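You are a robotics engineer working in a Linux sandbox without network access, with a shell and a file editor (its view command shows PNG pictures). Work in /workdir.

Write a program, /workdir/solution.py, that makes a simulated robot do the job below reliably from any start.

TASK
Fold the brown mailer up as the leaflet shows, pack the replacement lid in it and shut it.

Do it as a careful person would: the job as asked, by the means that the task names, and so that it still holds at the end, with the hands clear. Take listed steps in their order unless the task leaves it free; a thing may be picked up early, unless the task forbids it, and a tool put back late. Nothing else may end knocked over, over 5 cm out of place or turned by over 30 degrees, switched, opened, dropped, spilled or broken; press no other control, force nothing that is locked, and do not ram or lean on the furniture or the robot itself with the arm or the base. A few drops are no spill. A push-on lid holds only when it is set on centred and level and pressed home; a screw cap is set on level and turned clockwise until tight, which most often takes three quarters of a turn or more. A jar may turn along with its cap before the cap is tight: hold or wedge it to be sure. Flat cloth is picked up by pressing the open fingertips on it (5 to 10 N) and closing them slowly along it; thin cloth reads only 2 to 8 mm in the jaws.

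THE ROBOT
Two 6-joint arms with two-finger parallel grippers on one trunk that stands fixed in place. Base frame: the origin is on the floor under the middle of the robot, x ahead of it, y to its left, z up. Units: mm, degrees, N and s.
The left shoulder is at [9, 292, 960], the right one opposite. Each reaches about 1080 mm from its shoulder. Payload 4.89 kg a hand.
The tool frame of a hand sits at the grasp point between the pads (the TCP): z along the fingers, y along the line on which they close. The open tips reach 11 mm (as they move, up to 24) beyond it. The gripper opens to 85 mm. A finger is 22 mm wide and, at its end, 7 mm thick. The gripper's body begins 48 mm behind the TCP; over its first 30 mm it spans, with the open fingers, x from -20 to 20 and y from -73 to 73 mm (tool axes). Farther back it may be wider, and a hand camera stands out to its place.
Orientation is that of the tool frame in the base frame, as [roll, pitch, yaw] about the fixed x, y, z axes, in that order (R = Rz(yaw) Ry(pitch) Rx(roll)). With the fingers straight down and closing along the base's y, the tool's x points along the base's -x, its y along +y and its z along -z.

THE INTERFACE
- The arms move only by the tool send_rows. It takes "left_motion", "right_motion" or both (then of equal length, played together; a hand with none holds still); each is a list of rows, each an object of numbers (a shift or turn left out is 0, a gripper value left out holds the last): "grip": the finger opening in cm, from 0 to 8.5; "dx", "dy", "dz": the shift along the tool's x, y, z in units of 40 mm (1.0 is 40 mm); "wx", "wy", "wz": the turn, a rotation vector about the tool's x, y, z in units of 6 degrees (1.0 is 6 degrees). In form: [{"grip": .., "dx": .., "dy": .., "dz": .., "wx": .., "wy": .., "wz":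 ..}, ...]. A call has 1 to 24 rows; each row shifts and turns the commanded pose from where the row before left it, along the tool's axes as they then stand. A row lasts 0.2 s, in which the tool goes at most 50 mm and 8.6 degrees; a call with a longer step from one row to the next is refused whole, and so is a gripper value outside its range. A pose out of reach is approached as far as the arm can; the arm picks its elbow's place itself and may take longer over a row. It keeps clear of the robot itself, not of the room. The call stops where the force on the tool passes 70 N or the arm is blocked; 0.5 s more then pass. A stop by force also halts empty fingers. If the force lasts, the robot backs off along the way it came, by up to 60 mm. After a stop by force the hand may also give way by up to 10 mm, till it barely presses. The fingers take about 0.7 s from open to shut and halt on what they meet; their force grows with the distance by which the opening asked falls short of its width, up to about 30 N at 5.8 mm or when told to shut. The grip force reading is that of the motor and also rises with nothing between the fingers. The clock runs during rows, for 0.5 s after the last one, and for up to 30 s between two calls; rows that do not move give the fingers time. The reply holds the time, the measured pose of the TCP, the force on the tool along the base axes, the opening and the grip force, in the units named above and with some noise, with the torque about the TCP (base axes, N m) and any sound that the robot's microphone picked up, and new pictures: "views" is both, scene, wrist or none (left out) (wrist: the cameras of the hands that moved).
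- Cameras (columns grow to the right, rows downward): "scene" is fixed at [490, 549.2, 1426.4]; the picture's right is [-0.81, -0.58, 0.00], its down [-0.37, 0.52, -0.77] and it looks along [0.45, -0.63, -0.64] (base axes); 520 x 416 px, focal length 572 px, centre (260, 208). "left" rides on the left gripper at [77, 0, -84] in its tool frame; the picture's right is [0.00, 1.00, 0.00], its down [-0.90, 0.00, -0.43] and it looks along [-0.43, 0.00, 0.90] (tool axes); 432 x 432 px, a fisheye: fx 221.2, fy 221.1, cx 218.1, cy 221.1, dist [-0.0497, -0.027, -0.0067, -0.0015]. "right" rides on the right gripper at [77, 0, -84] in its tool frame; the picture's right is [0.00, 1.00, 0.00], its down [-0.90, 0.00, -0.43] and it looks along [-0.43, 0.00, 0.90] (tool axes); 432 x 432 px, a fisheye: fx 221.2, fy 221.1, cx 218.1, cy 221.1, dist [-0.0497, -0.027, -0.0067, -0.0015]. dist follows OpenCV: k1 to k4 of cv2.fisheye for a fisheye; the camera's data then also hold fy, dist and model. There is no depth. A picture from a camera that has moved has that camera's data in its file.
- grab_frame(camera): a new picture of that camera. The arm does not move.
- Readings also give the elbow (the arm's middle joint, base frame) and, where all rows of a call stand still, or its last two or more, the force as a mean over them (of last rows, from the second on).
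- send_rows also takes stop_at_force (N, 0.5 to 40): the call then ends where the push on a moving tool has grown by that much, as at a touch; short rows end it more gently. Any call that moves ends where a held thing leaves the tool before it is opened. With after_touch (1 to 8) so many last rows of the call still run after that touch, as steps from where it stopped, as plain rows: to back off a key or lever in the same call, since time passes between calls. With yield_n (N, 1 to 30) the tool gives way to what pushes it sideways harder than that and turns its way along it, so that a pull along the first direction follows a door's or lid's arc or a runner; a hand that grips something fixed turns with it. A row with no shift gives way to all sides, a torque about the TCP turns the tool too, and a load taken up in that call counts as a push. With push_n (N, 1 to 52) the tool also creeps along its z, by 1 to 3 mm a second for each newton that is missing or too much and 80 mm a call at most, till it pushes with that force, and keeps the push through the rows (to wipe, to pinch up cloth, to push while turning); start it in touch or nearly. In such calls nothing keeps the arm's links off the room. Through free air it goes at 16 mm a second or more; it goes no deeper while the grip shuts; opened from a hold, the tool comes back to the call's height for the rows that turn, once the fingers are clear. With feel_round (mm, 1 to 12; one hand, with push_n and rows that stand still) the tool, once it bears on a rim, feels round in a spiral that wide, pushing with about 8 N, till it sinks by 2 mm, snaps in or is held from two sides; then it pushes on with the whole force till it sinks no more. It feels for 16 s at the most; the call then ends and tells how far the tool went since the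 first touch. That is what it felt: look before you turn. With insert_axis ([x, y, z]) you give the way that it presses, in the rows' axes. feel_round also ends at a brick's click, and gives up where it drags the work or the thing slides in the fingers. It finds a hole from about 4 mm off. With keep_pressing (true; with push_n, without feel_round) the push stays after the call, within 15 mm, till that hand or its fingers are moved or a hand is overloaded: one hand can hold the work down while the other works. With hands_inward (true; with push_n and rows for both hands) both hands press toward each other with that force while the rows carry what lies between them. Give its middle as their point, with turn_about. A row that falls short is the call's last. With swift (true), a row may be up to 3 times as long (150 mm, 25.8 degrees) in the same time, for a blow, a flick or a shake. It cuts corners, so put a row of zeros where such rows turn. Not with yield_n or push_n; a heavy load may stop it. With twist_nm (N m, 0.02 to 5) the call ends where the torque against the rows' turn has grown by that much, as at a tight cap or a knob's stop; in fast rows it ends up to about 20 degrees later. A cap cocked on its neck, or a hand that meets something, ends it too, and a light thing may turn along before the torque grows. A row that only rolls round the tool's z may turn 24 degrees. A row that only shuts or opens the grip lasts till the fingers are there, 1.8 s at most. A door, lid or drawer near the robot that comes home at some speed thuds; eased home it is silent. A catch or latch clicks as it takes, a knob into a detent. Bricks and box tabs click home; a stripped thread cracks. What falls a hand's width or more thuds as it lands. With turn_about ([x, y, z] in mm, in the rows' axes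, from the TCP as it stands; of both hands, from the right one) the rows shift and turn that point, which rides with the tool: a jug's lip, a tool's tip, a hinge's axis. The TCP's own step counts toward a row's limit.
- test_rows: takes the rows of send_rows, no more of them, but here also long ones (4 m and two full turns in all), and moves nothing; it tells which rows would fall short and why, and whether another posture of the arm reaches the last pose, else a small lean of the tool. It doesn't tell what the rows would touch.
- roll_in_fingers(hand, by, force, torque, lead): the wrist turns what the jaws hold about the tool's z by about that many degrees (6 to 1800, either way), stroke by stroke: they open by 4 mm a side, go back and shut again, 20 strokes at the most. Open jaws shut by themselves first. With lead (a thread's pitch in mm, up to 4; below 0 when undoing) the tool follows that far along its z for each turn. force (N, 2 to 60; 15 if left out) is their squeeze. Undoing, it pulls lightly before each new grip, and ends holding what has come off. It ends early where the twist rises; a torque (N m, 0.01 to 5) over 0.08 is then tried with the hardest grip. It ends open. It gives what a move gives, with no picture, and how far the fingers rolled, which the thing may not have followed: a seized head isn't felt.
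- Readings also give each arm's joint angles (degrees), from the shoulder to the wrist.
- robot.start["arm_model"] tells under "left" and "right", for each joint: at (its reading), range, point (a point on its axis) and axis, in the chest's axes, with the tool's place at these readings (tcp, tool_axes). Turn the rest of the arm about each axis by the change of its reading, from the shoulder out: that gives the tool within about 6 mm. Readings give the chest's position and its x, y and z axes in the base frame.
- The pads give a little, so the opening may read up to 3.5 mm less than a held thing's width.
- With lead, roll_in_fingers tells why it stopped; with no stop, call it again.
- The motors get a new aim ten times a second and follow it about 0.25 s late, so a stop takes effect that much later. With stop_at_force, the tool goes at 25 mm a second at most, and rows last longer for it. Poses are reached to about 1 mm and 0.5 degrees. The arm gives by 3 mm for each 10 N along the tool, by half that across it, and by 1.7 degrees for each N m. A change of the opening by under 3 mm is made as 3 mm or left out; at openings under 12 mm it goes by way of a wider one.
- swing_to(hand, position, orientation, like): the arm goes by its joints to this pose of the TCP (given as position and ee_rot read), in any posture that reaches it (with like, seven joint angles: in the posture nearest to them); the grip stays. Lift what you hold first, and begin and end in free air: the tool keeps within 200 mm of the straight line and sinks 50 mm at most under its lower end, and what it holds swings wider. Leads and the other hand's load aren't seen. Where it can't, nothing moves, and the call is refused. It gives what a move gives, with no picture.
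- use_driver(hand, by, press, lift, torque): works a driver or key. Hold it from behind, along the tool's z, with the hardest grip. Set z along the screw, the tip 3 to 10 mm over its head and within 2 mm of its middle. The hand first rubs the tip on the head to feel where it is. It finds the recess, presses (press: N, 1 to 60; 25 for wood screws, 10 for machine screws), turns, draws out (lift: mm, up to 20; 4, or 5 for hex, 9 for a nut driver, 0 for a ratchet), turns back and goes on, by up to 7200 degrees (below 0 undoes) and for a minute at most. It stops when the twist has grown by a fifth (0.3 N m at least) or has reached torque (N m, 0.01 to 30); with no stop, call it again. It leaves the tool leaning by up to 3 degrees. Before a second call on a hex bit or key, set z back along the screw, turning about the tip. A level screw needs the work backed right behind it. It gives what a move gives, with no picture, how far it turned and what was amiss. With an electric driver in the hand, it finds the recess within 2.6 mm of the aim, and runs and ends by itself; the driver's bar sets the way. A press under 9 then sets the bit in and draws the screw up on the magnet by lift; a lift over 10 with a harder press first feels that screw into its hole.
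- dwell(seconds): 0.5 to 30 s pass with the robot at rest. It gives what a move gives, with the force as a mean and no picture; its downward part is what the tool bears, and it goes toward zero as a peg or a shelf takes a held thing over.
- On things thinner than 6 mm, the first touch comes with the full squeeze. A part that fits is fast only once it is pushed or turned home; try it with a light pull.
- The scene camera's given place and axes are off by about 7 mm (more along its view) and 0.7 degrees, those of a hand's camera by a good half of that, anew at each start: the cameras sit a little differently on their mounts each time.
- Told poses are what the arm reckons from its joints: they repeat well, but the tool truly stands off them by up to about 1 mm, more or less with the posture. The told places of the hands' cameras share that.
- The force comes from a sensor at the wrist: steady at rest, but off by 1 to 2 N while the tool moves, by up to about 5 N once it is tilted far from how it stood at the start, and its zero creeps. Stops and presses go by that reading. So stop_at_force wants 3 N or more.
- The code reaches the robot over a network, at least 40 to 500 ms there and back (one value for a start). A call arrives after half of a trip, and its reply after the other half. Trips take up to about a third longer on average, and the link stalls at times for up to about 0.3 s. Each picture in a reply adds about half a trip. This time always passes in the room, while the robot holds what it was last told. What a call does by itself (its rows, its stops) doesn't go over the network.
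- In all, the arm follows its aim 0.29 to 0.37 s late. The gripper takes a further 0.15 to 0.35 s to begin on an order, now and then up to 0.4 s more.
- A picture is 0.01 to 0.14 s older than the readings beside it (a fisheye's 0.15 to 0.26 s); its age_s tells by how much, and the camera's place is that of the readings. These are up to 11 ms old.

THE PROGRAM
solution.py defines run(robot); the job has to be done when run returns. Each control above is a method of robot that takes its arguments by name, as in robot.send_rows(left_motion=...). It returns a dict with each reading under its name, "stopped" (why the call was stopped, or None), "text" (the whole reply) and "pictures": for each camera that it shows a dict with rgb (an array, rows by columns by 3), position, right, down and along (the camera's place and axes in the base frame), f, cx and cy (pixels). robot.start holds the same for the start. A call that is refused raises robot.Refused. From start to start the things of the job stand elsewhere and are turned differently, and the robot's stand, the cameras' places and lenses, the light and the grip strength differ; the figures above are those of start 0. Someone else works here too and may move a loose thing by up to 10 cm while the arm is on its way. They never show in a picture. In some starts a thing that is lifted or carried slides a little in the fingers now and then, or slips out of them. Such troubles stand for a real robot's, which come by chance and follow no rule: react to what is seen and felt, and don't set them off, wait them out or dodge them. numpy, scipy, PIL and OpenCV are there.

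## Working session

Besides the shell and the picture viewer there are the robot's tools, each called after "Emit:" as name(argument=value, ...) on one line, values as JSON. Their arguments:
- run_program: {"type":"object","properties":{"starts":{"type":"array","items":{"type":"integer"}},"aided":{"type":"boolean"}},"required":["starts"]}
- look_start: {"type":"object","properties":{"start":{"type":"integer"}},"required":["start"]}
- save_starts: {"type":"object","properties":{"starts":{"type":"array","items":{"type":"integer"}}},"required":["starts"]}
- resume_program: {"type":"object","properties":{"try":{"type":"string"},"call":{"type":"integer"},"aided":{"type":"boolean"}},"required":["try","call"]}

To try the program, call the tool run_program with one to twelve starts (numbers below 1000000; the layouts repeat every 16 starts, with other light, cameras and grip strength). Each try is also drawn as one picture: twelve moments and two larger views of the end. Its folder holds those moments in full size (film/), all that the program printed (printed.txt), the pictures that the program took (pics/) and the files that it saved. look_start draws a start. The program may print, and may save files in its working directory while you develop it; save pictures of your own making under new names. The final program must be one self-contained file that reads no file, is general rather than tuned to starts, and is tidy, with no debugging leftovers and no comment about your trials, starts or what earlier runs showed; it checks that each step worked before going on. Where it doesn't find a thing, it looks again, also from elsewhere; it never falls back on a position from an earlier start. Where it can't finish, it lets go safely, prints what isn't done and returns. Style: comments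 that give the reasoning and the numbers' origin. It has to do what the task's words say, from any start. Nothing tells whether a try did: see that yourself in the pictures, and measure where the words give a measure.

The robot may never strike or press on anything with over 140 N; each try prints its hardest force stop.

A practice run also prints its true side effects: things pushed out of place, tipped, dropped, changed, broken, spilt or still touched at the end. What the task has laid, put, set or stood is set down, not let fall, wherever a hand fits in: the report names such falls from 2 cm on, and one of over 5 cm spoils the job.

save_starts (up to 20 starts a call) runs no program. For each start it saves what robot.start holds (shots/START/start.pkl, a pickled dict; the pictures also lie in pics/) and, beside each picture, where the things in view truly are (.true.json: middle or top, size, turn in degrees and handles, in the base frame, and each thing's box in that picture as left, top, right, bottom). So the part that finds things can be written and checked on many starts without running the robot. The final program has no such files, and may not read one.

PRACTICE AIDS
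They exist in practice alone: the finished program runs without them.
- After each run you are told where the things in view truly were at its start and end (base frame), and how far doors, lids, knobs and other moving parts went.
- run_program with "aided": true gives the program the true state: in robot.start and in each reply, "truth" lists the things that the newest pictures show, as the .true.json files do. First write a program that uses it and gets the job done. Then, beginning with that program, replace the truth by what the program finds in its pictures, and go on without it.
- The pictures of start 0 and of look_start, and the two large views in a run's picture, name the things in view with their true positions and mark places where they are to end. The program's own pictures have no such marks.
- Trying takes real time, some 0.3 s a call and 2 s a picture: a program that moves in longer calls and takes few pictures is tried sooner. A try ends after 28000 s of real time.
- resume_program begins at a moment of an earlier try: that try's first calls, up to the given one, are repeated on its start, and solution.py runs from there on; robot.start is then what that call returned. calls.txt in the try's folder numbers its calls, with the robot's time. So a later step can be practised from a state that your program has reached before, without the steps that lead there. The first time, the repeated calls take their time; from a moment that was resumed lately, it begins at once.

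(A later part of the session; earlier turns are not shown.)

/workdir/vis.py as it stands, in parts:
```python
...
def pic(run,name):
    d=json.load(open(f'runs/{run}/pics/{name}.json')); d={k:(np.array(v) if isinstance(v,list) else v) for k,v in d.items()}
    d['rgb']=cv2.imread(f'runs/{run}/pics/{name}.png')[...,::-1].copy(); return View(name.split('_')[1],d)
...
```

Emit:
run_program(starts=[256,257,258,259,260,261,262,263], aided=true)

```text
start 256: the program ran to its end; ended at 1701 s after 825 calls; force stops 0; side effects: none; picture: runs/110_start256/film.png
truly, at the start (base frame, mm): brown mailer middle [783.0, -115.0, 741.0], turned -50.0 degrees; replacement lid middle [722.0, -381.0, 756.0], turned 53.0 degrees; brown mailer inside top [786.0, -112.0, 743.0], turned -50.0 degrees; brown mailer left inner wall middle [664.0, 29.0, 741.0], turned to 0.0 degrees (shut 90.0, open 0.0); brown mailer left wall top middle [685.0, 4.0, 741.0], turned to 0.0 degrees (shut 90.0, open 0.0); brown mailer left outer wall middle [705.0, -21.0, 741.0], turned to -0.0 degrees (shut 90.0, open 0.0); brown mailer left back ear middle [775.0, 27.0, 741.0], turned to 0.0 degrees (shut 90.0, open 0.0); brown mailer left front ear middle [645.0, -80.0, 741.0], turned to -0.0 degrees (shut 90.0, open 0.0); brown mailer left lid wing middle [849.0, 73.0, 741.0], turned to 0.0 degrees (shut 90.0, open 0.0); brown mailer front wall middle [718.0, -169.0, 741.0], turned to 0.0 degrees (shut 90.0, open 0.0); brown mailer right front ear middle [792.0, -257.0, 741.0], turned to -0.0 degrees (shut 90.0, open 0.0); brown mailer back wall middle [849.0, -60.0, 741.0], turned to -0.0 degrees (shut 90.0, open 0.0); brown mailer lid middle [914.0, -7.0, 741.0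], turned to -0.0 degrees (shut 90.0, open 0.0)
truly, at the end (base frame, mm): brown mailer left wall top middle [696.0, 335.0, 799.0], turned to 93.3 degrees (shut 90.0, open 0.0); brown mailer left outer wall middle [696.0, 338.0, 771.0], turned to 89.5 degrees (shut 90.0, open 0.0); brown mailer left inner wall middle [696.0, 331.0, 771.0], turned to 86.0 degrees (shut 90.0, open 0.0); brown mailer front wall middle [638.0, 245.0, 770.0], turned to 89.5 degrees (shut 90.0, open 0.0); brown mailer lid middle [696.0, 245.0, 797.0], turned to 91.5 degrees (shut 90.0, open 0.0)
truly, parts that move: brown mailer left inner wall turns from 90 (shut) to 0 (open) degrees: 0 at the start, 0 to 109.8 on the way, 86 at the end; brown mailer left wall top turns from 90 (shut) to 0 (open) degrees: 0 at the start, 0 to 99.5 on the way, 93.3 at the end; brown mailer left outer wall turns from 90 (shut) to 0 (open) degrees: -0 at the start, -0 to 90.4 on the way, 89.5 at the end; brown mailer left back ear turns from 90 (shut) to 0 (open) degrees: 0 at the start, -54.1 to 150.2 on the way, 89.5 at the end; brown mailer left front ear turns from 90 (shut) to 0 (open) degrees: -0 at the start, -28.3 to 151.2 on the way, 89.5 at the end; brown mailer left lid wing turns from 90 (shut) to 0 (open) degrees: 0 at the start, 0 to 161.6 on the way, 96.2 at the end; brown mailer front wall turns from 90 (shut) to 0 (open) degrees: 0 at the start, 0 to 147.1 on the way, 89.5 at the end; brown mailer right front ear turns from 90 (shut) to 0 (open) degrees: -0 at the start, -28.3 to 151.7 on the way, 89.5 at the end

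start 257: the program ran to its end; ended at 1646 s after 798 calls; force stops 0; side effects: none; picture: runs/110_start257/film.png
truly, at the start (base frame, mm): brown mailer middle [730.0, -118.0, 741.0], turned -74.0 degrees; replacement lid middle [732.0, -416.0, 756.0], turned -124.0 degrees; brown mailer inside top [734.0, -117.0, 743.0], turned -74.0 degrees; brown mailer left inner wall middle [679.0, 62.0, 741.0], turned to 0.0 degrees (shut 90.0, open 0.0); brown mailer left wall top middle [688.0, 31.0, 741.0], turned to 0.0 degrees (shut 90.0, open 0.0); brown mailer left outer wall middle [697.0, 0.0, 741.0], turned to -0.0 degrees (shut 90.0, open 0.0); brown mailer left front ear middle [618.0, -30.0, 741.0], turned to -0.0 degrees (shut 90.0, open 0.0); brown mailer left back ear middle [780.0, 16.0, 741.0], turned to 0.0 degrees (shut 90.0, open 0.0); brown mailer front wall middle [648.0, -141.0, 741.0], turned to 0.0 degrees (shut 90.0, open 0.0); brown mailer right front ear middle [680.0, -251.0, 741.0], turned to -0.0 degrees (shut 90.0, open 0.0); brown mailer left lid wing middle [866.0, 28.0, 741.0], turned to 0.0 degrees (shut 90.0, open 0.0); brown mailer back wall middle [812.0, -94.0, 741.0], turned to -0.0 degrees (shut 90.0, open 0.0); brown mailer right inner wall middle [781.0, -297.0, 741.0], turned to 0.0 degrees (shut 90.0, open 0.0); brown mailer right wall top middle [772.0, -267.0, 741.0], turned to 0.0 degrees (shut 90.0, open 0.0); brown mailer lid middle [893.0, -72.0, 741.0], turned to -0.0 degrees (shut 90.0, open 0.0); brown mailer right outer wall middle [763.0, -236.0, 741.0], turned to -0.0 degrees (shut 90.0, open 0.0)
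truly, at the end (base frame, mm): brown mailer left wall top middle [700.0, 348.0, 799.0], turned to 93.5 degrees (shut 90.0, open 0.0); brown mailer left outer wall middle [700.0, 351.0, 771.0], turned to 89.5 degrees (shut 90.0, open 0.0); brown mailer left inner wall middle [700.0, 344.0, 771.0], turned to 85.8 degrees (shut 90.0, open 0.0); brown mailer left lid wing middle [700.0, 338.0, 776.0], turned to 94.7 degrees (shut 90.0, open 0.0); brown mailer front wall middle [644.0, 257.0, 770.0], turned to 89.4 degrees (shut 90.0, open 0.0); brown mailer lid middle [701.0, 258.0, 797.0], turned to 91.5 degrees (shut 90.0, open 0.0)
truly, parts that move: brown mailer left inner wall turns from 90 (shut) to 0 (open) degrees: 0 at the start, 0 to 98.9 on the way, 85.8 at the end; brown mailer left wall top turns from 90 (shut) to 0 (open) degrees: 0 at the start, 0 to 99.6 on the way, 93.5 at the end; brown mailer left outer wall turns from 90 (shut) to 0 (open) degrees: -0 at the start, -0 to 90.4 on the way, 89.5 at the end; brown mailer left front ear turns from 90 (shut) to 0 (open) degrees: -0 at the start, -32.5 to 146.6 on the way, 89.5 at the end; brown mailer left back ear turns from 90 (shut) to 0 (open) degrees: 0 at the start, -46.2 to 148.8 on the way, 89.5 at the end; brown mailer front wall turns from 90 (shut) to 0 (open) degrees: 0 at the start, 0 to 148.1 on the way, 89.4 at the end; brown mailer right front ear turns from 90 (shut) to 0 (open) degrees: -0 at the start, -32.5 to 151.6 on the way, 89.5 at the end; brown mailer left lid wing turns from 90 (shut) to 0 (open) degrees: 0 at the start, 0 to 159.1 on the way, 94.7 at the end

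start 258: the program ran to its end; ended at 1824 s after 776 calls; force stops 0; side effects: none; picture: runs/110_start258/film.png
truly, at the start (base frame, mm): brown mailer middle [704.0, 100.0, 741.0], turned -82.0 degrees; replacement lid middle [779.0, -208.0, 756.0], turned -92.0 degrees; brown mailer inside top [708.0, 100.0, 743.0], turned -82.0 degrees; brown mailer left inner wall middle [678.0, 284.0, 741.0], turned to 0.0 degrees (shut 90.0, open 0.0); brown mailer left wall top middle [682.0, 253.0, 741.0], turned to 0.0 degrees (shut 90.0, open 0.0); brown mailer left outer wall middle [687.0, 221.0, 741.0], turned to -0.0 degrees (shut 90.0, open 0.0); brown mailer left back ear middle [771.0, 225.0, 741.0], turned to 0.0 degrees (shut 90.0, open 0.0); brown mailer left front ear middle [604.0, 201.0, 741.0], turned to -0.0 degrees (shut 90.0, open 0.0); brown mailer left lid wing middle [858.0, 226.0, 741.0], turned to 0.0 degrees (shut 90.0, open 0.0); brown mailer right front ear middle [637.0, -26.0, 741.0], turned to -0.0 degrees (shut 90.0, open 0.0); brown mailer back wall middle [789.0, 112.0, 741.0], turned to -0.0 degrees (shut 90.0, open 0.0); brown mailer front wall middle [619.0, 88.0, 741.0], turned to 0.0 degrees (shut 90.0, open 0.0); brown mailer right inner wall middle [730.0, -85.0, 741.0], turned to 0.0 degrees (shut 90.0, open 0.0); brown mailer right wall top middle [726.0, -54.0, 741.0], turned to 0.0 degrees (shut 90.0, open 0.0); brown mailer lid middle [872.0, 123.0, 741.0], turned to -0.0 degrees (shut 90.0, open 0.0); brown mailer right outer wall middle [721.0, -22.0, 741.0], turned to -0.0 degrees (shut 90.0, open 0.0)
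truly, at the end (base frame, mm): brown mailer left wall top middle [699.0, 338.0, 799.0], turned to 93.2 degrees (shut 90.0, open 0.0); brown mailer left outer wall middle [699.0, 341.0, 771.0], turned to 89.5 degrees (shut 90.0, open 0.0); brown mailer left inner wall middle [699.0, 334.0, 771.0], turned to 86.1 degrees (shut 90.0, open 0.0); brown mailer left lid wing middle [700.0, 327.0, 776.0], turned to 96.1 degrees (shut 90.0, open 0.0); brown mailer front wall middle [642.0, 248.0, 770.0], turned to 89.5 degrees (shut 90.0, open 0.0); brown mailer lid middle [700.0, 247.0, 797.0], turned to 91.5 degrees (shut 90.0, open 0.0)
truly, parts that move: brown mailer left inner wall turns from 90 (shut) to 0 (open) degrees: 0 at the start, 0 to 109.2 on the way, 86.1 at the end; brown mailer left wall top turns from 90 (shut) to 0 (open) degrees: 0 at the start, 0 to 99.5 on the way, 93.2 at the end; brown mailer left outer wall turns from 90 (shut) to 0 (open) degrees: -0 at the start, -0 to 90.4 on the way, 89.5 at the end; brown mailer left back ear turns from 90 (shut) to 0 (open) degrees: 0 at the start, -41.3 to 154.6 on the way, 89.5 at the end; brown mailer left front ear turns from 90 (shut) to 0 (open) degrees: -0 at the start, -48.2 to 146.9 on the way, 89.5 at the end; brown mailer left lid wing turns from 90 (shut) to 0 (open) degrees: 0 at the start, 0 to 161.3 on the way, 96.1 at the end; brown mailer right front ear turns from 90 (shut) to 0 (open) degrees: -0 at the start, -48.2 to 151.1 on the way, 89.5 at the end; brown mailer back wall turns from 90 (shut) to 0 (open) degrees: -0 at the start, -0 to 150.1 on the way, 90.9 at the end

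start 259: the program ran to its end; ended at 1788 s after 839 calls; force stops 0; side effects: none; picture: runs/110_start259/film.png
truly, at the start (base frame, mm): brown mailer middle [598.0, 566.0, 741.0], turned 8.0 degrees; replacement lid middle [692.0, 350.0, 756.0], turned 157.0 degrees; brown mailer inside top [597.0, 570.0, 743.0], turned 8.0 degrees; brown mailer left inner wall middle [413.0, 540.0, 741.0], turned to 0.0 degrees (shut 90.0, open 0.0); brown mailer left wall top middle [445.0, 544.0, 741.0], turned to 0.0 degrees (shut 90.0, open 0.0); brown mailer left front ear middle [496.0, 467.0, 741.0], turned to -0.0 degrees (shut 90.0, open 0.0); brown mailer left outer wall middle [477.0, 549.0, 741.0], turned to -0.0 degrees (shut 90.0, open 0.0); brown mailer left back ear middle [472.0, 633.0, 741.0], turned to 0.0 degrees (shut 90.0, open 0.0); brown mailer front wall middle [610.0, 482.0, 741.0], turned to 0.0 degrees (shut 90.0, open 0.0); brown mailer left lid wing middle [471.0, 720.0, 741.0], turned to 0.0 degrees (shut 90.0, open 0.0); brown mailer back wall middle [586.0, 651.0, 741.0], turned to -0.0 degrees (shut 90.0, open 0.0); brown mailer lid middle [574.0, 734.0, 741.0], turned to -0.0 degrees (shut 90.0, open 0.0); brown mailer right front ear middle [723.0, 499.0, 741.0], turned to -0.0 degrees (shut 90.0, open 0.0); brown mailer right outer wall middle [719.0, 584.0, 741.0], turned to -0.0 degrees (shut 90.0, open 0.0)
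truly, at the end (base frame, mm): brown mailer left wall top middle [561.0, 490.0, 799.0], turned to 92.5 degrees (shut 90.0, open 0.0); brown mailer left outer wall middle [558.0, 492.0, 771.0], turned to 89.5 degrees (shut 90.0, open 0.0); brown mailer left lid wing middle [569.0, 483.0, 776.0], turned to 97.4 degrees (shut 90.0, open 0.0); brown mailer left inner wall middle [564.0, 488.0, 771.0], turned to 86.7 degrees (shut 90.0, open 0.0); brown mailer lid middle [628.0, 430.0, 797.0], turned to 91.5 degrees (shut 90.0, open 0.0); brown mailer back wall middle [665.0, 472.0, 771.0], turned to 90.9 degrees (shut 90.0, open 0.0); brown mailer front wall middle [590.0, 388.0, 770.0], turned to 89.5 degrees (shut 90.0, open 0.0); brown mailer right wall top middle [695.0, 370.0, 800.0], turned to 90.4 degrees (shut 90.0, open 0.0); brown mailer right inner wall middle [692.0, 372.0, 771.0], turned to 88.9 degrees (shut 90.0, open 0.0)
truly, parts that move: brown mailer left inner wall turns from 90 (shut) to 0 (open) degrees: 0 at the start, 0 to 109.8 on the way, 86.7 at the end; brown mailer left wall top turns from 90 (shut) to 0 (open) degrees: 0 at the start, -0.1 to 99.6 on the way, 92.5 at the end; brown mailer left front ear turns from 90 (shut) to 0 (open) degrees: -0 at the start, -35.4 to 151.4 on the way, 89.5 at the end; brown mailer left outer wall turns from 90 (shut) to 0 (open) degrees: -0 at the start, -0 to 90.4 on the way, 89.5 at the end; brown mailer left back ear turns from 90 (shut) to 0 (open) degrees: 0 at the start, -45.1 to 153 on the way, 89.5 at the end; brown mailer front wall turns from 90 (shut) to 0 (open) degrees: 0 at the start, 0 to 148.6 on the way, 89.5 at the end; brown mailer left lid wing turns from 90 (shut) to 0 (open) degrees: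 0 at the start, 0 to 163.3 on the way, 97.4 at the end; brown mailer back wall turns from 90 (shut) to 0 (open) degrees: -0 at the start, -0 to 151.1 on the way, 90.9 at the end

start 260: the program ran to its end; ended at 1591 s after 788 calls; force stops 0; side effects: none; picture: runs/110_start260/film.png
truly, at the start (base frame, mm): brown mailer middle [565.0, 548.0, 741.0], turned -54.0 degrees; replacement lid middle [840.0, 288.0, 756.0], turned -168.0 degrees; brown mailer inside top [568.0, 551.0, 743.0], turned -54.0 degrees; brown mailer front wall middle [496.0, 499.0, 741.0], turned to 0.0 degrees (shut 90.0, open 0.0); brown mailer left front ear middle [430.0, 593.0, 741.0], turned to -0.0 degrees (shut 90.0, open 0.0); brown mailer right front ear middle [563.0, 406.0, 741.0], turned to -0.0 degrees (shut 90.0, open 0.0); brown mailer left outer wall middle [494.0, 648.0, 741.0], turned to -0.0 degrees (shut 90.0, open 0.0); brown mailer left wall top middle [475.0, 674.0, 741.0], turned to 0.0 degrees (shut 90.0, open 0.0); brown mailer right outer wall middle [636.0, 449.0, 741.0], turned to -0.0 degrees (shut 90.0, open 0.0); brown mailer left inner wall middle [456.0, 700.0, 741.0], turned to 0.0 degrees (shut 90.0, open 0.0); brown mailer back wall middle [635.0, 598.0, 741.0], turned to -0.0 degrees (shut 90.0, open 0.0); brown mailer right wall top middle [655.0, 422.0, 741.0], turned to 0.0 degrees (shut 90.0, open 0.0); brown mailer left back ear middle [566.0, 691.0, 741.0], turned to 0.0 degrees (shut 90.0, open 0.0); brown mailer right inner wall middle [674.0, 397.0, 741.0], turned to 0.0 degrees (shut 90.0, open 0.0); brown mailer right back ear middle [700.0, 504.0, 741.0], turned to 0.0 degrees (shut 90.0, open 0.0);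 brown mailer lid middle [703.0, 647.0, 741.0], turned to -0.0 degrees (shut 90.0, open 0.0)
truly, at the end (base frame, mm): brown mailer left wall top middle [551.0, 437.0, 799.0], turned to 93.7 degrees (shut 90.0, open 0.0); brown mailer left outer wall middle [548.0, 439.0, 771.0], turned to 89.5 degrees (shut 90.0, open 0.0); brown mailer left inner wall middle [553.0, 434.0, 771.0], turned to 85.6 degrees (shut 90.0, open 0.0); brown mailer lid middle [614.0, 373.0, 797.0], turned to 91.5 degrees (shut 90.0, open 0.0); brown mailer back wall middle [654.0, 412.0, 771.0], turned to 90.9 degrees (shut 90.0, open 0.0); leaflet middle [796.0, 844.0, 873.0], turned -40.0 degrees; brown mailer front wall middle [574.0, 333.0, 770.0], turned to 89.5 degrees (shut 90.0, open 0.0); brown mailer right wall top middle [677.0, 308.0, 800.0], turned to 90.3 degrees (shut 90.0, open 0.0); brown mailer right inner wall middle [675.0, 311.0, 771.0], turned to 89.0 degrees (shut 90.0, open 0.0)
truly, parts that move: brown mailer front wall turns from 90 (shut) to 0 (open) degrees: 0 at the start, 0 to 146.9 on the way, 89.5 at the end; brown mailer left front ear turns from 90 (shut) to 0 (open) degrees: -0 at the start, -27.9 to 151.5 on the way, 89.5 at the end; brown mailer right front ear turns from 90 (shut) to 0 (open) degrees: -0 at the start, -27.9 to 155.3 on the way, 89.5 at the end; brown mailer left outer wall turns from 90 (shut) to 0 (open) degrees: -0 at the start, -0 to 90.4 on the way, 89.5 at the end; brown mailer left wall top turns from 90 (shut) to 0 (open) degrees: 0 at the start, -0.1 to 99 on the way, 93.7 at the end; brown mailer right outer wall turns from 90 (shut) to 0 (open) degrees: -0 at the start, -0 to 90.4 on the way, 89.5 at the end; brown mailer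 left inner wall turns from 90 (shut) to 0 (open) degrees: 0 at the start, 0 to 98.9 on the way, 85.6 at the end; brown mailer back wall turns from 90 (shut) to 0 (open) degrees: -0 at the start, -0 to 153.2 on the way, 90.9 at the end

start 261: the program ran to its end; ended at 1658 s after 823 calls; force stops 0; side effects: none; picture: runs/110_start261/film.png
truly, at the start (base frame, mm): brown mailer middle [488.0, 555.0, 741.0], turned -51.0 degrees; replacement lid middle [680.0, 354.0, 756.0], turned 130.0 degrees; brown mailer inside top [491.0, 557.0, 743.0], turned -51.0 degrees; brown mailer front wall middle [422.0, 501.0, 741.0], turned to -0.0 degrees (shut 90.0, open 0.0); brown mailer left front ear middle [350.0, 590.0, 741.0], turned to -0.0 degrees (shut 90.0, open 0.0); brown mailer right front ear middle [495.0, 412.0, 741.0], turned to -0.0 degrees (shut 90.0, open 0.0); brown mailer left outer wall middle [410.0, 649.0, 741.0], turned to -0.0 degrees (shut 90.0, open 0.0); brown mailer left wall top middle [390.0, 675.0, 741.0], turned to 0.0 degrees (shut 90.0, open 0.0); brown mailer right outer wall middle [565.0, 460.0, 741.0], turned to -0.0 degrees (shut 90.0, open 0.0); brown mailer left inner wall middle [369.0, 699.0, 741.0], turned to 0.0 degrees (shut 90.0, open 0.0); brown mailer right wall top middle [586.0, 435.0, 741.0], turned to 0.0 degrees (shut 90.0, open 0.0); brown mailer back wall middle [554.0, 609.0, 741.0], turned to -0.0 degrees (shut 90.0, open 0.0); brown mailer left back ear middle [480.0, 697.0, 741.0], turned to 0.0 degrees (shut 90.0, open 0.0); brown mailer right inner wall middle [606.0, 410.0, 741.0], turned to 0.0 degrees (shut 90.0, open 0.0); brown mailer right back ear middle [625.0, 519.0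, 741.0], turned to 0.0 degrees (shut 90.0, open 0.0); brown mailer lid middle [619.0, 662.0, 741.0], turned to -0.0 degrees (shut 90.0, open 0.0)
truly, at the end (base frame, mm): brown mailer left wall top middle [574.0, 475.0, 799.0], turned to 94.3 degrees (shut 90.0, open 0.0); brown mailer left outer wall middle [572.0, 477.0, 771.0], turned to 89.5 degrees (shut 90.0, open 0.0); brown mailer left lid wing middle [582.0, 468.0, 776.0], turned to 94.6 degrees (shut 90.0, open 0.0); brown mailer left inner wall middle [577.0, 472.0, 770.0], turned to 85.0 degrees (shut 90.0, open 0.0); brown mailer lid middle [642.0, 415.0, 797.0], turned to 91.5 degrees (shut 90.0, open 0.0); brown mailer back wall middle [679.0, 456.0, 771.0], turned to 90.9 degrees (shut 90.0, open 0.0); brown mailer front wall middle [603.0, 372.0, 770.0], turned to 89.5 degrees (shut 90.0, open 0.0); leaflet middle [778.0, 915.0, 873.0], turned -26.0 degrees; brown mailer right wall top middle [708.0, 354.0, 799.0], turned to 90.9 degrees (shut 90.0, open 0.0)
truly, parts that move: brown mailer front wall turns from 90 (shut) to 0 (open) degrees: -0 at the start, -0 to 149.2 on the way, 89.5 at the end; brown mailer left front ear turns from 90 (shut) to 0 (open) degrees: -0 at the start, -37.7 to 145.3 on the way, 89.5 at the end; brown mailer right front ear turns from 90 (shut) to 0 (open) degrees: -0 at the start, -37.7 to 149.7 on the way, 89.5 at the end; brown mailer left outer wall turns from 90 (shut) to 0 (open) degrees: -0 at the start, -0 to 90.4 on the way, 89.5 at the end; brown mailer left wall top turns from 90 (shut) to 0 (open) degrees: 0 at the start, -0.1 to 99 on the way, 94.3 at the end; brown mailer right outer wall turns from 90 (shut) to 0 (open) degrees: -0 at the start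, -0 to 90.4 on the way, 89.5 at the end; brown mailer left inner wall turns from 90 (shut) to 0 (open) degrees: 0 at the start, 0 to 108.6 on the way, 85 at the end; brown mailer right wall top turns from 90 (shut) to 0 (open) degrees: 0 at the start, 0 to 99.5 on the way, 90.9 at the end

start 262: the program ran to its end; ended at 1734 s after 872 calls; force stops 0; side effects: none; picture: runs/110_start262/film.png
truly, at the start (base frame, mm): brown mailer middle [805.0, -14.0, 741.0], turned 178.0 degrees; replacement lid middle [827.0, -349.0, 756.0], turned 179.0 degrees; brown mailer inside top [804.0, -18.0, 743.0], turned 178.0 degrees; brown mailer right lid wing middle [695.0, -180.0, 741.0], turned to 0.0 degrees (shut 90.0, open 0.0); brown mailer tuck flap middle [795.0, -263.0, 741.0], turned to -0.0 degrees (shut 90.0, open 0.0); brown mailer right inner wall middle [618.0, -6.0, 741.0], turned to 0.0 degrees (shut 90.0, open 0.0); brown mailer right front ear middle [693.0, 75.0, 741.0], turned to -0.0 degrees (shut 90.0, open 0.0); brown mailer right wall top middle [650.0, -8.0, 741.0], turned to -0.0 degrees (shut 90.0, open 0.0); brown mailer right outer wall middle [682.0, -9.0, 741.0], turned to 0.0 degrees (shut 90.0, open 0.0); brown mailer lid middle [798.0, -183.0, 741.0], turned to -0.0 degrees (shut 90.0, open 0.0); brown mailer right back ear middle [687.0, -93.0, 741.0], turned to 0.0 degrees (shut 90.0, open 0.0); brown mailer front wall middle [808.0, 71.0, 741.0], turned to -0.0 degrees (shut 90.0, open 0.0); brown mailer back wall middle [801.0, -99.0, 741.0], turned to -0.0 degrees (shut 90.0, open 0.0); brown mailer left lid wing middle [901.0, -188.0, 741.0], turned to 0.0 degrees (shut 90.0, open 0.0)
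truly, at the end (base frame, mm): brown mailer left wall top middle [698.0, 347.0, 799.0], turned to 93.5 degrees (shut 90.0, open 0.0); brown mailer left outer wall middle [698.0, 350.0, 771.0], turned to 89.5 degrees (shut 90.0, open 0.0); brown mailer left inner wall middle [698.0, 343.0, 771.0], turned to 85.8 degrees (shut 90.0, open 0.0); brown mailer left lid wing middle [699.0, 336.0, 776.0], turned to 95.5 degrees (shut 90.0, open 0.0); brown mailer lid middle [701.0, 256.0, 797.0], turned to 91.5 degrees (shut 90.0, open 0.0); brown mailer front wall middle [644.0, 255.0, 770.0], turned to 89.5 degrees (shut 90.0, open 0.0)
truly, parts that move: brown mailer right lid wing turns from 90 (shut) to 0 (open) degrees: 0 at the start, -0.1 to 160.8 on the way, 95.7 at the end; brown mailer tuck flap turns from 90 (shut) to 0 (open) degrees: -0 at the start, -22.4 to 114 on the way, 88 at the end; brown mailer right inner wall turns from 90 (shut) to 0 (open) degrees: 0 at the start, 0 to 109.8 on the way, 88.4 at the end; brown mailer right front ear turns from 90 (shut) to 0 (open) degrees: -0 at the start, -44.8 to 150.7 on the way, 89.5 at the end; brown mailer right wall top turns from 90 (shut) to 0 (open) degrees: -0 at the start, -0 to 99.4 on the way, 90.9 at the end; brown mailer right outer wall turns from 90 (shut) to 0 (open) degrees: 0 at the start, 0 to 90.5 on the way, 89.5 at the end; brown mailer lid turns from 90 (shut) to 0 (open) degrees: -0 at the start, -61.2 to 91.5 on the way, 91.5 at the end; brown mailer right back ear turns from 90 (shut) to 0 (open) degrees: 0 at the start, -35.8 to 155.8 on the way, 89.5 at the end

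start 263: the program ran to its end; ended at 257 s after 164 calls; force stops 0; side effects: none; picture: runs/110_start263/film.png
truly, at the start (base frame, mm): brown mailer middle [534.0, 653.0, 741.0], turned -2.0 degrees; replacement lid middle [800.0, 258.0, 756.0], turned 1.0 degrees; brown mailer inside top [534.0, 657.0, 743.0], turned -2.0 degrees; brown mailer left back ear middle [422.0, 741.0, 741.0], turned to 0.0 degrees (shut 90.0, open 0.0); brown mailer left lid wing middle [437.0, 827.0, 741.0], turned to 0.0 degrees (shut 90.0, open 0.0); brown mailer left inner wall middle [347.0, 660.0, 741.0], turned to 0.0 degrees (shut 90.0, open 0.0); brown mailer left wall top middle [379.0, 659.0, 741.0], turned to 0.0 degrees (shut 90.0, open 0.0); brown mailer left outer wall middle [412.0, 657.0, 741.0], turned to -0.0 degrees (shut 90.0, open 0.0); brown mailer back wall middle [537.0, 738.0, 741.0], turned to -0.0 degrees (shut 90.0, open 0.0); brown mailer lid middle [540.0, 822.0, 741.0], turned to -0.0 degrees (shut 90.0, open 0.0); brown mailer left front ear middle [416.0, 573.0, 741.0], turned to -0.0 degrees (shut 90.0, open 0.0); brown mailer tuck flap middle [544.0, 902.0, 741.0], turned to -0.0 degrees (shut 90.0, open 0.0); brown mailer front wall middle [531.0, 568.0, 741.0], turned to 0.0 degrees (shut 90.0, open 0.0); brown mailer right lid wing middle [644.0, 819.0, 741.0], turned to 0.0 degrees (shut 90.0, open 0.0)
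truly, at the end (base frame, mm): brown mailer middle [534.0, 653.0, 741.0], turned -2.0 degrees; replacement lid middle [938.0, 399.0, 756.0], turned 0.0 degrees; brown mailer inside top [534.0, 657.0, 743.0], turned -2.0 degrees; brown mailer back wall middle [537.0, 738.0, 741.0], turned to -0.0 degrees (shut 90.0, open 0.0); brown mailer front wall middle [531.0, 568.0, 741.0], turned to 0.0 degrees (shut 90.0, open 0.0); brown mailer left outer wall middle [412.0, 657.0, 741.0], turned to -0.0 degrees (shut 90.0, open 0.0); brown mailer left back ear middle [422.0, 741.0, 741.0], turned to 0.0 degrees (shut 90.0, open 0.0); brown mailer left front ear middle [416.0, 573.0, 741.0], turned to -0.0 degrees (shut 90.0, open 0.0); brown mailer left wall top middle [379.0, 659.0, 741.0], turned to 0.0 degrees (shut 90.0, open 0.0); brown mailer right outer wall middle [656.0, 648.0, 741.0], turned to -0.0 degrees (shut 90.0, open 0.0); brown mailer right back ear middle [652.0, 732.0, 741.0], turned to 0.0 degrees (shut 90.0, open 0.0); brown mailer left inner wall middle [347.0, 660.0, 741.0], turned to 0.0 degrees (shut 90.0, open 0.0); brown mailer lid middle [540.0, 822.0, 741.0], turned to -0.0 degrees (shut 90.0, open 0.0); brown mailer right front ear middle [645.0, 564.0, 741.0], turned to -0.0 degrees (shut 90.0, open 0.0); brown mailer right wall top middle [689.0, 647.0, 741.0], turned to 0.0 degrees (shut 90.0, open 0.0); brown mailer left lid wing middle [437.0, 827.0, 741.0], turned to 0.0 degrees (shut 90.0, open 0.0)
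truly, parts that move: brown mailer left back ear turns from 90 (shut) to 0 (open) degrees: 0 at the start, 0 to 0 on the way, 0 at the end; brown mailer left lid wing turns from 90 (shut) to 0 (open) degrees: 0 at the start, 0 to 0 on the way, 0 at the end; brown mailer left inner wall turns from 90 (shut) to 0 (open) degrees: 0 at the start, 0 to 0 on the way, 0 at the end; brown mailer left wall top turns from 90 (shut) to 0 (open) degrees: 0 at the start, 0 to 0 on the way, 0 at the end; brown mailer left outer wall turns from 90 (shut) to 0 (open) degrees: -0 at the start, -0 to -0 on the way, -0 at the end; brown mailer back wall turns from 90 (shut) to 0 (open) degrees: -0 at the start, -0 to -0 on the way, -0 at the end; brown mailer lid turns from 90 (shut) to 0 (open) degrees: -0 at the start, -0 to -0 on the way, -0 at the end; brown mailer left front ear turns from 90 (shut) to 0 (open) degrees: -0 at the start, -0 to -0 on the way, -0 at the end
```

```bash
cd /workdir; ./oddities 8; cat runs/110_start263/log.txt | cut -c1-220; for d in runs/110_*; do echo $d $(grep gain $d/log.txt | awk '{print $3}' | sort -n | tail -2) $(grep -c 'not in place' $d/log.txt); done
```

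```text
== 110_start256 
   MOVED replacement lid [719.0, -380.0, 759.0] [723.0, -39.0, 774.0]
   MOVED replacement lid [723.0, -39.0, 774.0] [684.0, 54.0, 800.0]
   MOVED replacement lid [684.0, 54.0, 800.0] [681.0, 62.0, 840.0]
   packed [ 2.6 -0.1] -141
#825 DONE 13 tucking the fl | m 0.85 0.81 0.78 0.62 | err [-0.6 -2.4  0. ] | bench [-1.  68.7 -0.3] | lid=89(92) flap=84(88)
== 110_start257 
   MOVED replacement lid [730.0, -415.0, 759.0] [726.0, -72.0, 771.0]
   MOVED replacement lid [726.0, -72.0, 771.0] [688.0, 47.0, 770.0]
   MOVED replacement lid [688.0, 47.0, 770.0] [678.0, 79.0, 836.0]
   packed [-1.9 -3.1] 39
#798 DONE 13 tucking the fl | m 0.86 0.80 0.78 0.74 | err [-2.2 -0.1  0.6] | bench [-10.5  74.4   0.6] | lid=89(92) flap=85(88)
== 110_start258 
   MOVED replacement lid [777.0, -207.0, 758.0] [768.0, -24.0, 772.0]
   MOVED replacement lid [768.0, -24.0, 772.0] [677.0, 71.0, 836.0]
   packed [-3.6 -4.4] 58
#776 DONE 13 tucking the fl | m 0.84 0.80 0.79 0.68 | err [-0.5  1.6  0.1] | bench [-1.3 72.8 -0.1] | lid=89(92) flap=84(88)
== 110_start259 
   MOVED replacement lid [948.0, 418.0, 758.0] [846.0, 347.0, 784.0]
   MOVED replacement lid [846.0, 347.0, 784.0] [748.0, 291.0, 838.0]
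   packed [ 3.1 -1.8] 134
#839 DONE 13 tucking the fl | m 0.86 0.87 0.77 0.75 | err [2.2 0.9 0.1] | bench [-12.   72.7   3.1] | lid=89(92) flap=86(88)
== 110_start260 
   MOVED replacement lid [920.0, 368.0, 759.0] [743.0, 231.0, 793.0]
   MOVED replacement lid [743.0, 231.0, 793.0] [730.0, 232.0, 837.0]
   packed [ 1.2 -1.2] -137
#788 DONE 13 tucking the fl | m 0.86 0.86 0.78 0.62 | err [-0.7 -3.2  0.1] | bench [ 7.1 71.4 -0.3] | lid=89(92) flap=85(88)
== 110_start261 
   MOVED replacement lid [947.0, 418.0, 758.0] [823.0, 318.0, 783.0]
   MOVED replacement lid [823.0, 318.0, 783.0] [757.0, 278.0, 838.0]
   packed [-1.7 -4.3] 130
#823 DONE 13 tucking the fl | m 0.85 0.84 0.75 0.69 | err [-1.7  0.7  0.2] | bench [ 3.9 71.8  2.7] | lid=89(92) flap=83(88)
== 110_start262 
   MOVED replacement lid [827.0, -349.0, 756.0] [804.0, -410.0, 756.0]
   MOVED replacement lid [802.0, -408.0, 759.0] [794.0, -74.0, 772.0]
   MOVED replacement lid [794.0, -74.0, 772.0] [690.0, 76.0, 798.0]
   MOVED replacement lid [690.0, 76.0, 798.0] [686.0, 80.0, 837.0]
   packed [-4.6  3. ] -51
#872 DONE 13 tucking the fl | m 0.85 0.86 0.77 0.72 | err [0.4 1.8 0.2] | bench [-8.4 74.3  1.6] | lid=89(92) flap=84(88)
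== 110_start263 
TROUBLE the replacement lid was not found
#164 trouble: off [1.5 2.4] 0.6 |  | l F[0 0 0] w0.0 r F[0 0 0] w85.3
#10 survey 0.84 [-1.6  3.2  0.1 -0.1 -0.  -0. ]
#13 flat 0.94
#13 survey end 370
#21 item close 0.50
   meas False [  1.2  -7.8 -21. ]
#31 item close 0.60
   meas False [-80.4 361.7 -61. ]
#39 item close 0.93
   meas False [-156.8  567.1   99. ]
#56 item close 0.50
   meas False [  1.2  -7.8 -21. ]
#58 item 0.93
   item [-0.7 -1.7 -1. ] at [226.2  86.6]
#73 item way -100 room 90
#77 item gripped 58.9
#79 item carried True
   TEXT left hand out of reach, approached as far as the arm can: row 6 (row 6: joint 3 at its end (1 is at the shoulder); short by 8.0 mm and 0.0 degrees)
#87 flat 0.94
#94 item close 0.49
   meas False [  3.4 -12.6 -20. ]
#107 item close 0.57
   meas False [  3.4  -8.6 -20. ]
#111 item 0.97
#126 item close 0.50
   meas False [  3.4 -12.6 -20. ]
#127 item 0.93
#140 item close 0.85
   meas False [ 3.4 -8.6 20. ]
#144 item 0.93
#157 item close 0.49
   meas False [  3.4 -12.6 -20. ]
#161 item 0.93
TROUBLE the replacement lid was not found
#164 trouble: off [1.5 2.4] 0.6 |  | l F[0 0 0] w0.0 r F[0 0 0] w85.3
runs/110_start256 0.02 0.02 0
runs/110_start257 0.00 0.02 0
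runs/110_start258 0.00 0.00 0
runs/110_start259 0.01 0.03 0
runs/110_start260 0.02 0.02 0
runs/110_start261 0.02 0.03 0
runs/110_start262 0.02 0.03 1
runs/110_start263 0
```

View /workdir/runs/110_start263/film.png

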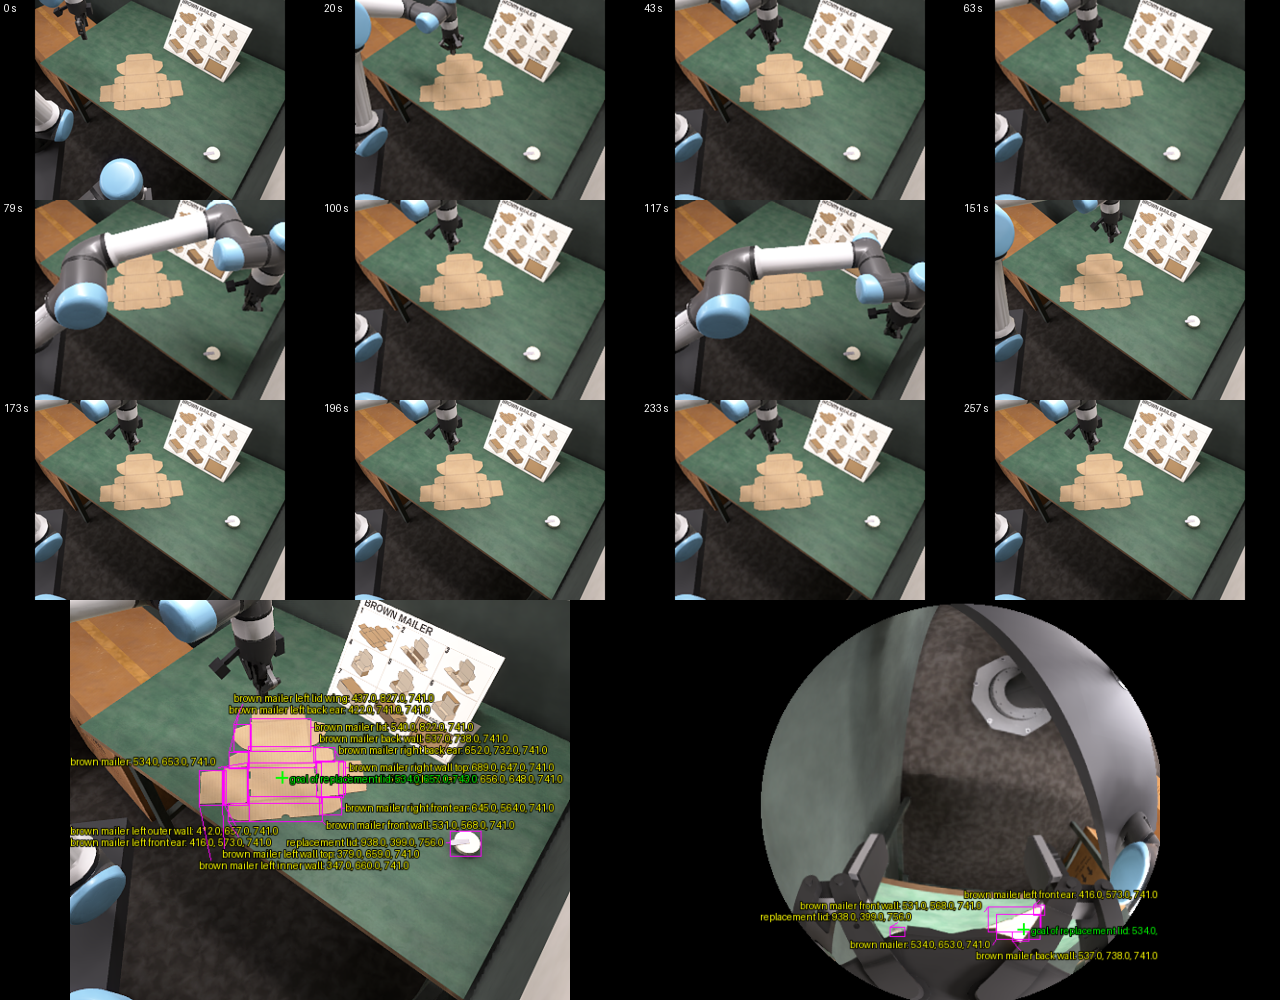

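```bash
cd /workdir && ls runs/110_start263/pics | head -60; cat sheet.py; cat t12.py | head -40; cat t13.py | head -40
```

```text
000_left.json
000_left.png
000_right.json
000_right.png
000_scene.json
000_scene.png
005_left.json
005_left.png
009_left.json
009_left.png
013_left.json
013_left.png
017_left.json
017_left.png
018_scene.json
018_scene.png
019_left.json
019_left.png
020_right.json
020_right.png
026_left.json
026_left.png
035_left.json
035_left.png
039_left.json
039_left.png
049_left.json
049_left.png
059_left.json
059_left.png
065_scene.json
065_scene.png
070_left.json
070_left.png
077_left.json
077_left.png
080_scene.json
080_scene.png
086_left.json
086_left.png
090_left.json
090_left.png
092_left.json
092_left.png
107_left.json
107_left.png
108_scene.json
108_scene.png
109_left.json
109_left.png
110_right.json
110_right.png
114_left.json
114_left.png
121_left.json
121_left.png
125_scene.json
125_scene.png
129_left.json
129_left.png
import sys,glob,json,cv2,numpy as np
# sheet.py run a b [cams] : contact sheet of pictures a..b (python slice over each camera's pictures)
run,a,b=sys.argv[1],int(sys.argv[2]),int(sys.argv[3]) or None; cams=sys.argv[4].split(',') if len(sys.argv)>4 else ['scene','left','right']
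rows=[]
for c in cams:
    ims=[]
    for f in sorted(glob.glob(f'runs/{run}/pics/*_{c}.png'),key=lambda f:int(f.split('/')[-1].split('_')[0]))[a:b]:
        im=cv2.imread(f); im=cv2.resize(im,(int(im.shape[1]*330/im.shape[0]),330)); im=im[:,(im.shape[1]-330)//2:][:,:330].copy()
        cv2.putText(im,f.split('/')[-1][:-4],(4,14),0,.5,(0,255,255)); ims.append(im)
    if ims: rows.append(np.hstack(ims))
w=max(r.shape[1] for r in rows)
cv2.imwrite('my/a.png',np.vstack([np.pad(r,((0,0),(0,w-r.shape[1]),(0,0))) for r in rows]))
from t9 import *
def one(k):
    st,views=load(k); T=truths(k); b=T['brown mailer']; it=T['replacement lid']; c=Frame(*it['centre'][:2],it['yaw']).moved(7).origin
    A=k%16 in(0,1,2,6,10,11,12,15); bench=Frame(625,250,-90) if A else Frame(587,364,-45) if k%16 in(3,5,7) else Frame(559,327,-45); end=840 if A else 380
    def on(p):
        x,y,_=np.moveaxis(bench.into(p),-1,0); return (y>-45)&(x<end+30)
    o=[]
    for v in views:
        f,s1=search_item(v,c,200,4,lambda p:np.linalg.norm(p-c,axis=-1)<65); f,s0=search_item(v,b['centre'],900,4,lambda p:on(p)&(np.linalg.norm(p-c,axis=-1)>70))
        o+=[s1,s0]
    return [k]+o
if __name__=='__main__':
    from multiprocessing import Pool
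    R=np.array(Pool(2).map(one,KS)); np.set_printoptions(precision=2)
    for i,n in enumerate(('scene','right','left')): print(n,'true',np.percentile(R[:,1+2*i],[0,10,25,50,75,100]),'false',np.percentile(R[:,2+2*i],[0,50,90,97,100]))
    t=R[:,1::2].max(1); f=R[:,2::2].max(1); print('best true',np.percentile(t,[0,3,10,25,50]),'false',np.percentile(f,[50,90,97,100]),'false wins',R[f>t,0])
from vis import *
import os
def one(r):
    run=os.path.basename(r); S=pickle.load(open(r+'/states.pkl','rb')); d=S[min(S)]; bench=Frame(*d['bench'])
    fs=sorted(glob.glob(r+'/pics/*_left.png'),key=lambda f:int(os.path.basename(f).split('_')[0]))
    views=[pic(run,os.path.basename(f)[:-4]) for f in fs[1:4]]
    box,score=search_blank(views[-1:],views[0].camera()[0],400); fit=Fit(views,box,calibrate=True)
    views=[View(v.name,v.picture,fit.mount) for v in views]
    e=table_edge(views,fit.box.out([*MIDDLE,0])); gap=clutter_map(views,fit.box,bench)
    o='%s %.2f %.2f end %d edge %.1f %.1f gap %s |'%(run,score,fit.match,table_end(views,bench,1),e.into(bench.origin)[1],wrap(e.yaw-bench.yaw),gap(np.array([[0,276.],[218,283],[-200,276]])).round())
    D=pickle.load(open(r+'/data.pkl','rb')); ms=[];err=[]
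    for d in D[::2]:
        vs=[View(n,p,d['mounts'][n]) for n,p in d['views']]; known={**d['known'],**d['aims']}
        f=Fit(vs,Frame(*d['prior']),{n:a for n,(a,t) in known.items()},{n:t/2 for n,(a,t) in known.items()}); ms.append(f.match)
        if d['box']: err.append(Frame(*d['box']).into(f.box.origin)[:2])
    return o+' match %.2f..%.2f err sd %s'%(min(ms),max(ms),np.std(err,0))
if __name__=='__main__':
    from multiprocessing import Pool
    for o in Pool(2).map(one,[r for r in sorted(glob.glob('runs/07[35]_*')) if os.path.exists(r+'/states.pkl')]): print(o)
```

```bash
cd /workdir && cat vis.py; cat > t30.py <<'E'
from vis import *
ims=[]
for n in ('026_left','077_left','086_left','090_left','114_left'):
    v=pic('110_start263',n); im=v.picture['rgb']
    m=np.dstack([v.card,v.green,v.pale])*255
    ims.append(np.vstack([im,m.astype(np.uint8)]))
cv2.imwrite('my/a.png',np.hstack(ims)[...,::-1])
E
python3 t30.py
```

```text
from dev import *
import json,time
def truth(st):
    T={}
    for f in glob.glob(f'shots/{st}/pics/*.true.json'):
        t=json.load(open(f)); t=t['things'] if isinstance(t,dict) else t
        T.update({x['name']:x for x in t})
    return T
def rel(true,f): return np.append(true.into(f.origin)[:2],wrap(f.yaw-true.yaw))
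def both(n,v): return {(n,1):v,(n,-1):v}
STAGES={'raise_back []':{'back':88,'lid':-9,'flap':3,**both('back ear',-22)},'raise_front []':{'front':88,**both('front ear',-22)},
 'fold_ears [1, False]':{('front ear',1):88,('back ear',1):90,'back':78,'front':82},'fold_ears [-1, True]':{('front ear',-1):88,('back ear',-1):90,'back':89,'front':89},
 'raise_side [-1]':{('outer',-1):46},'raise_side [1]':{('outer',1):46},'roll_side [1, False]':{('outer',1):90,('top',1):95,('inner',1):85},'roll_side [-1, True]':{('outer',-1):90,('top',-1):95,('inner',-1):85},
 'fold_wing [1]':{('wing',1):95},'fold_wing [-1]':{('wing',-1):95},'fold_flap []':{'flap':54,'lid':-5},'pack_item []':{},'lower_lid []':{'lid':45,'flap':66},'tuck_flap []':{'lid':91,'flap':88}}
def draw(f,views,k=2):
    out=[]
    for v,(rim,normal,edge) in zip(views,f.debug[0]):
        im=cv2.resize(v.rgb.astype(np.uint8),None,fx=k,fy=k,interpolation=cv2.INTER_CUBIC)
        uv=v.pixels(f.box.out(folded(rim,f.folds)),f.mount-v.mount)
        for p,e in zip(uv,edge):
            ok=np.isfinite(e[0])
            cv2.circle(im,tuple(np.int32(np.round((p+.5)*k-.5))),1,(0,0,255) if ok else (255,0,0),-1)
        out.append(im[20*k:280*k,40*k:400*k])
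    return out
def pic(run,name):
    d=json.load(open(f'runs/{run}/pics/{name}.json')); d={k:(np.array(v) if isinstance(v,list) else v) for k,v in d.items()}
    d['rgb']=cv2.imread(f'runs/{run}/pics/{name}.png')[...,::-1].copy(); return View(name.split('_')[1],d)
def masks(v): return np.uint8(np.dstack([v.pale,v.green*.6,v.card])*255)
```

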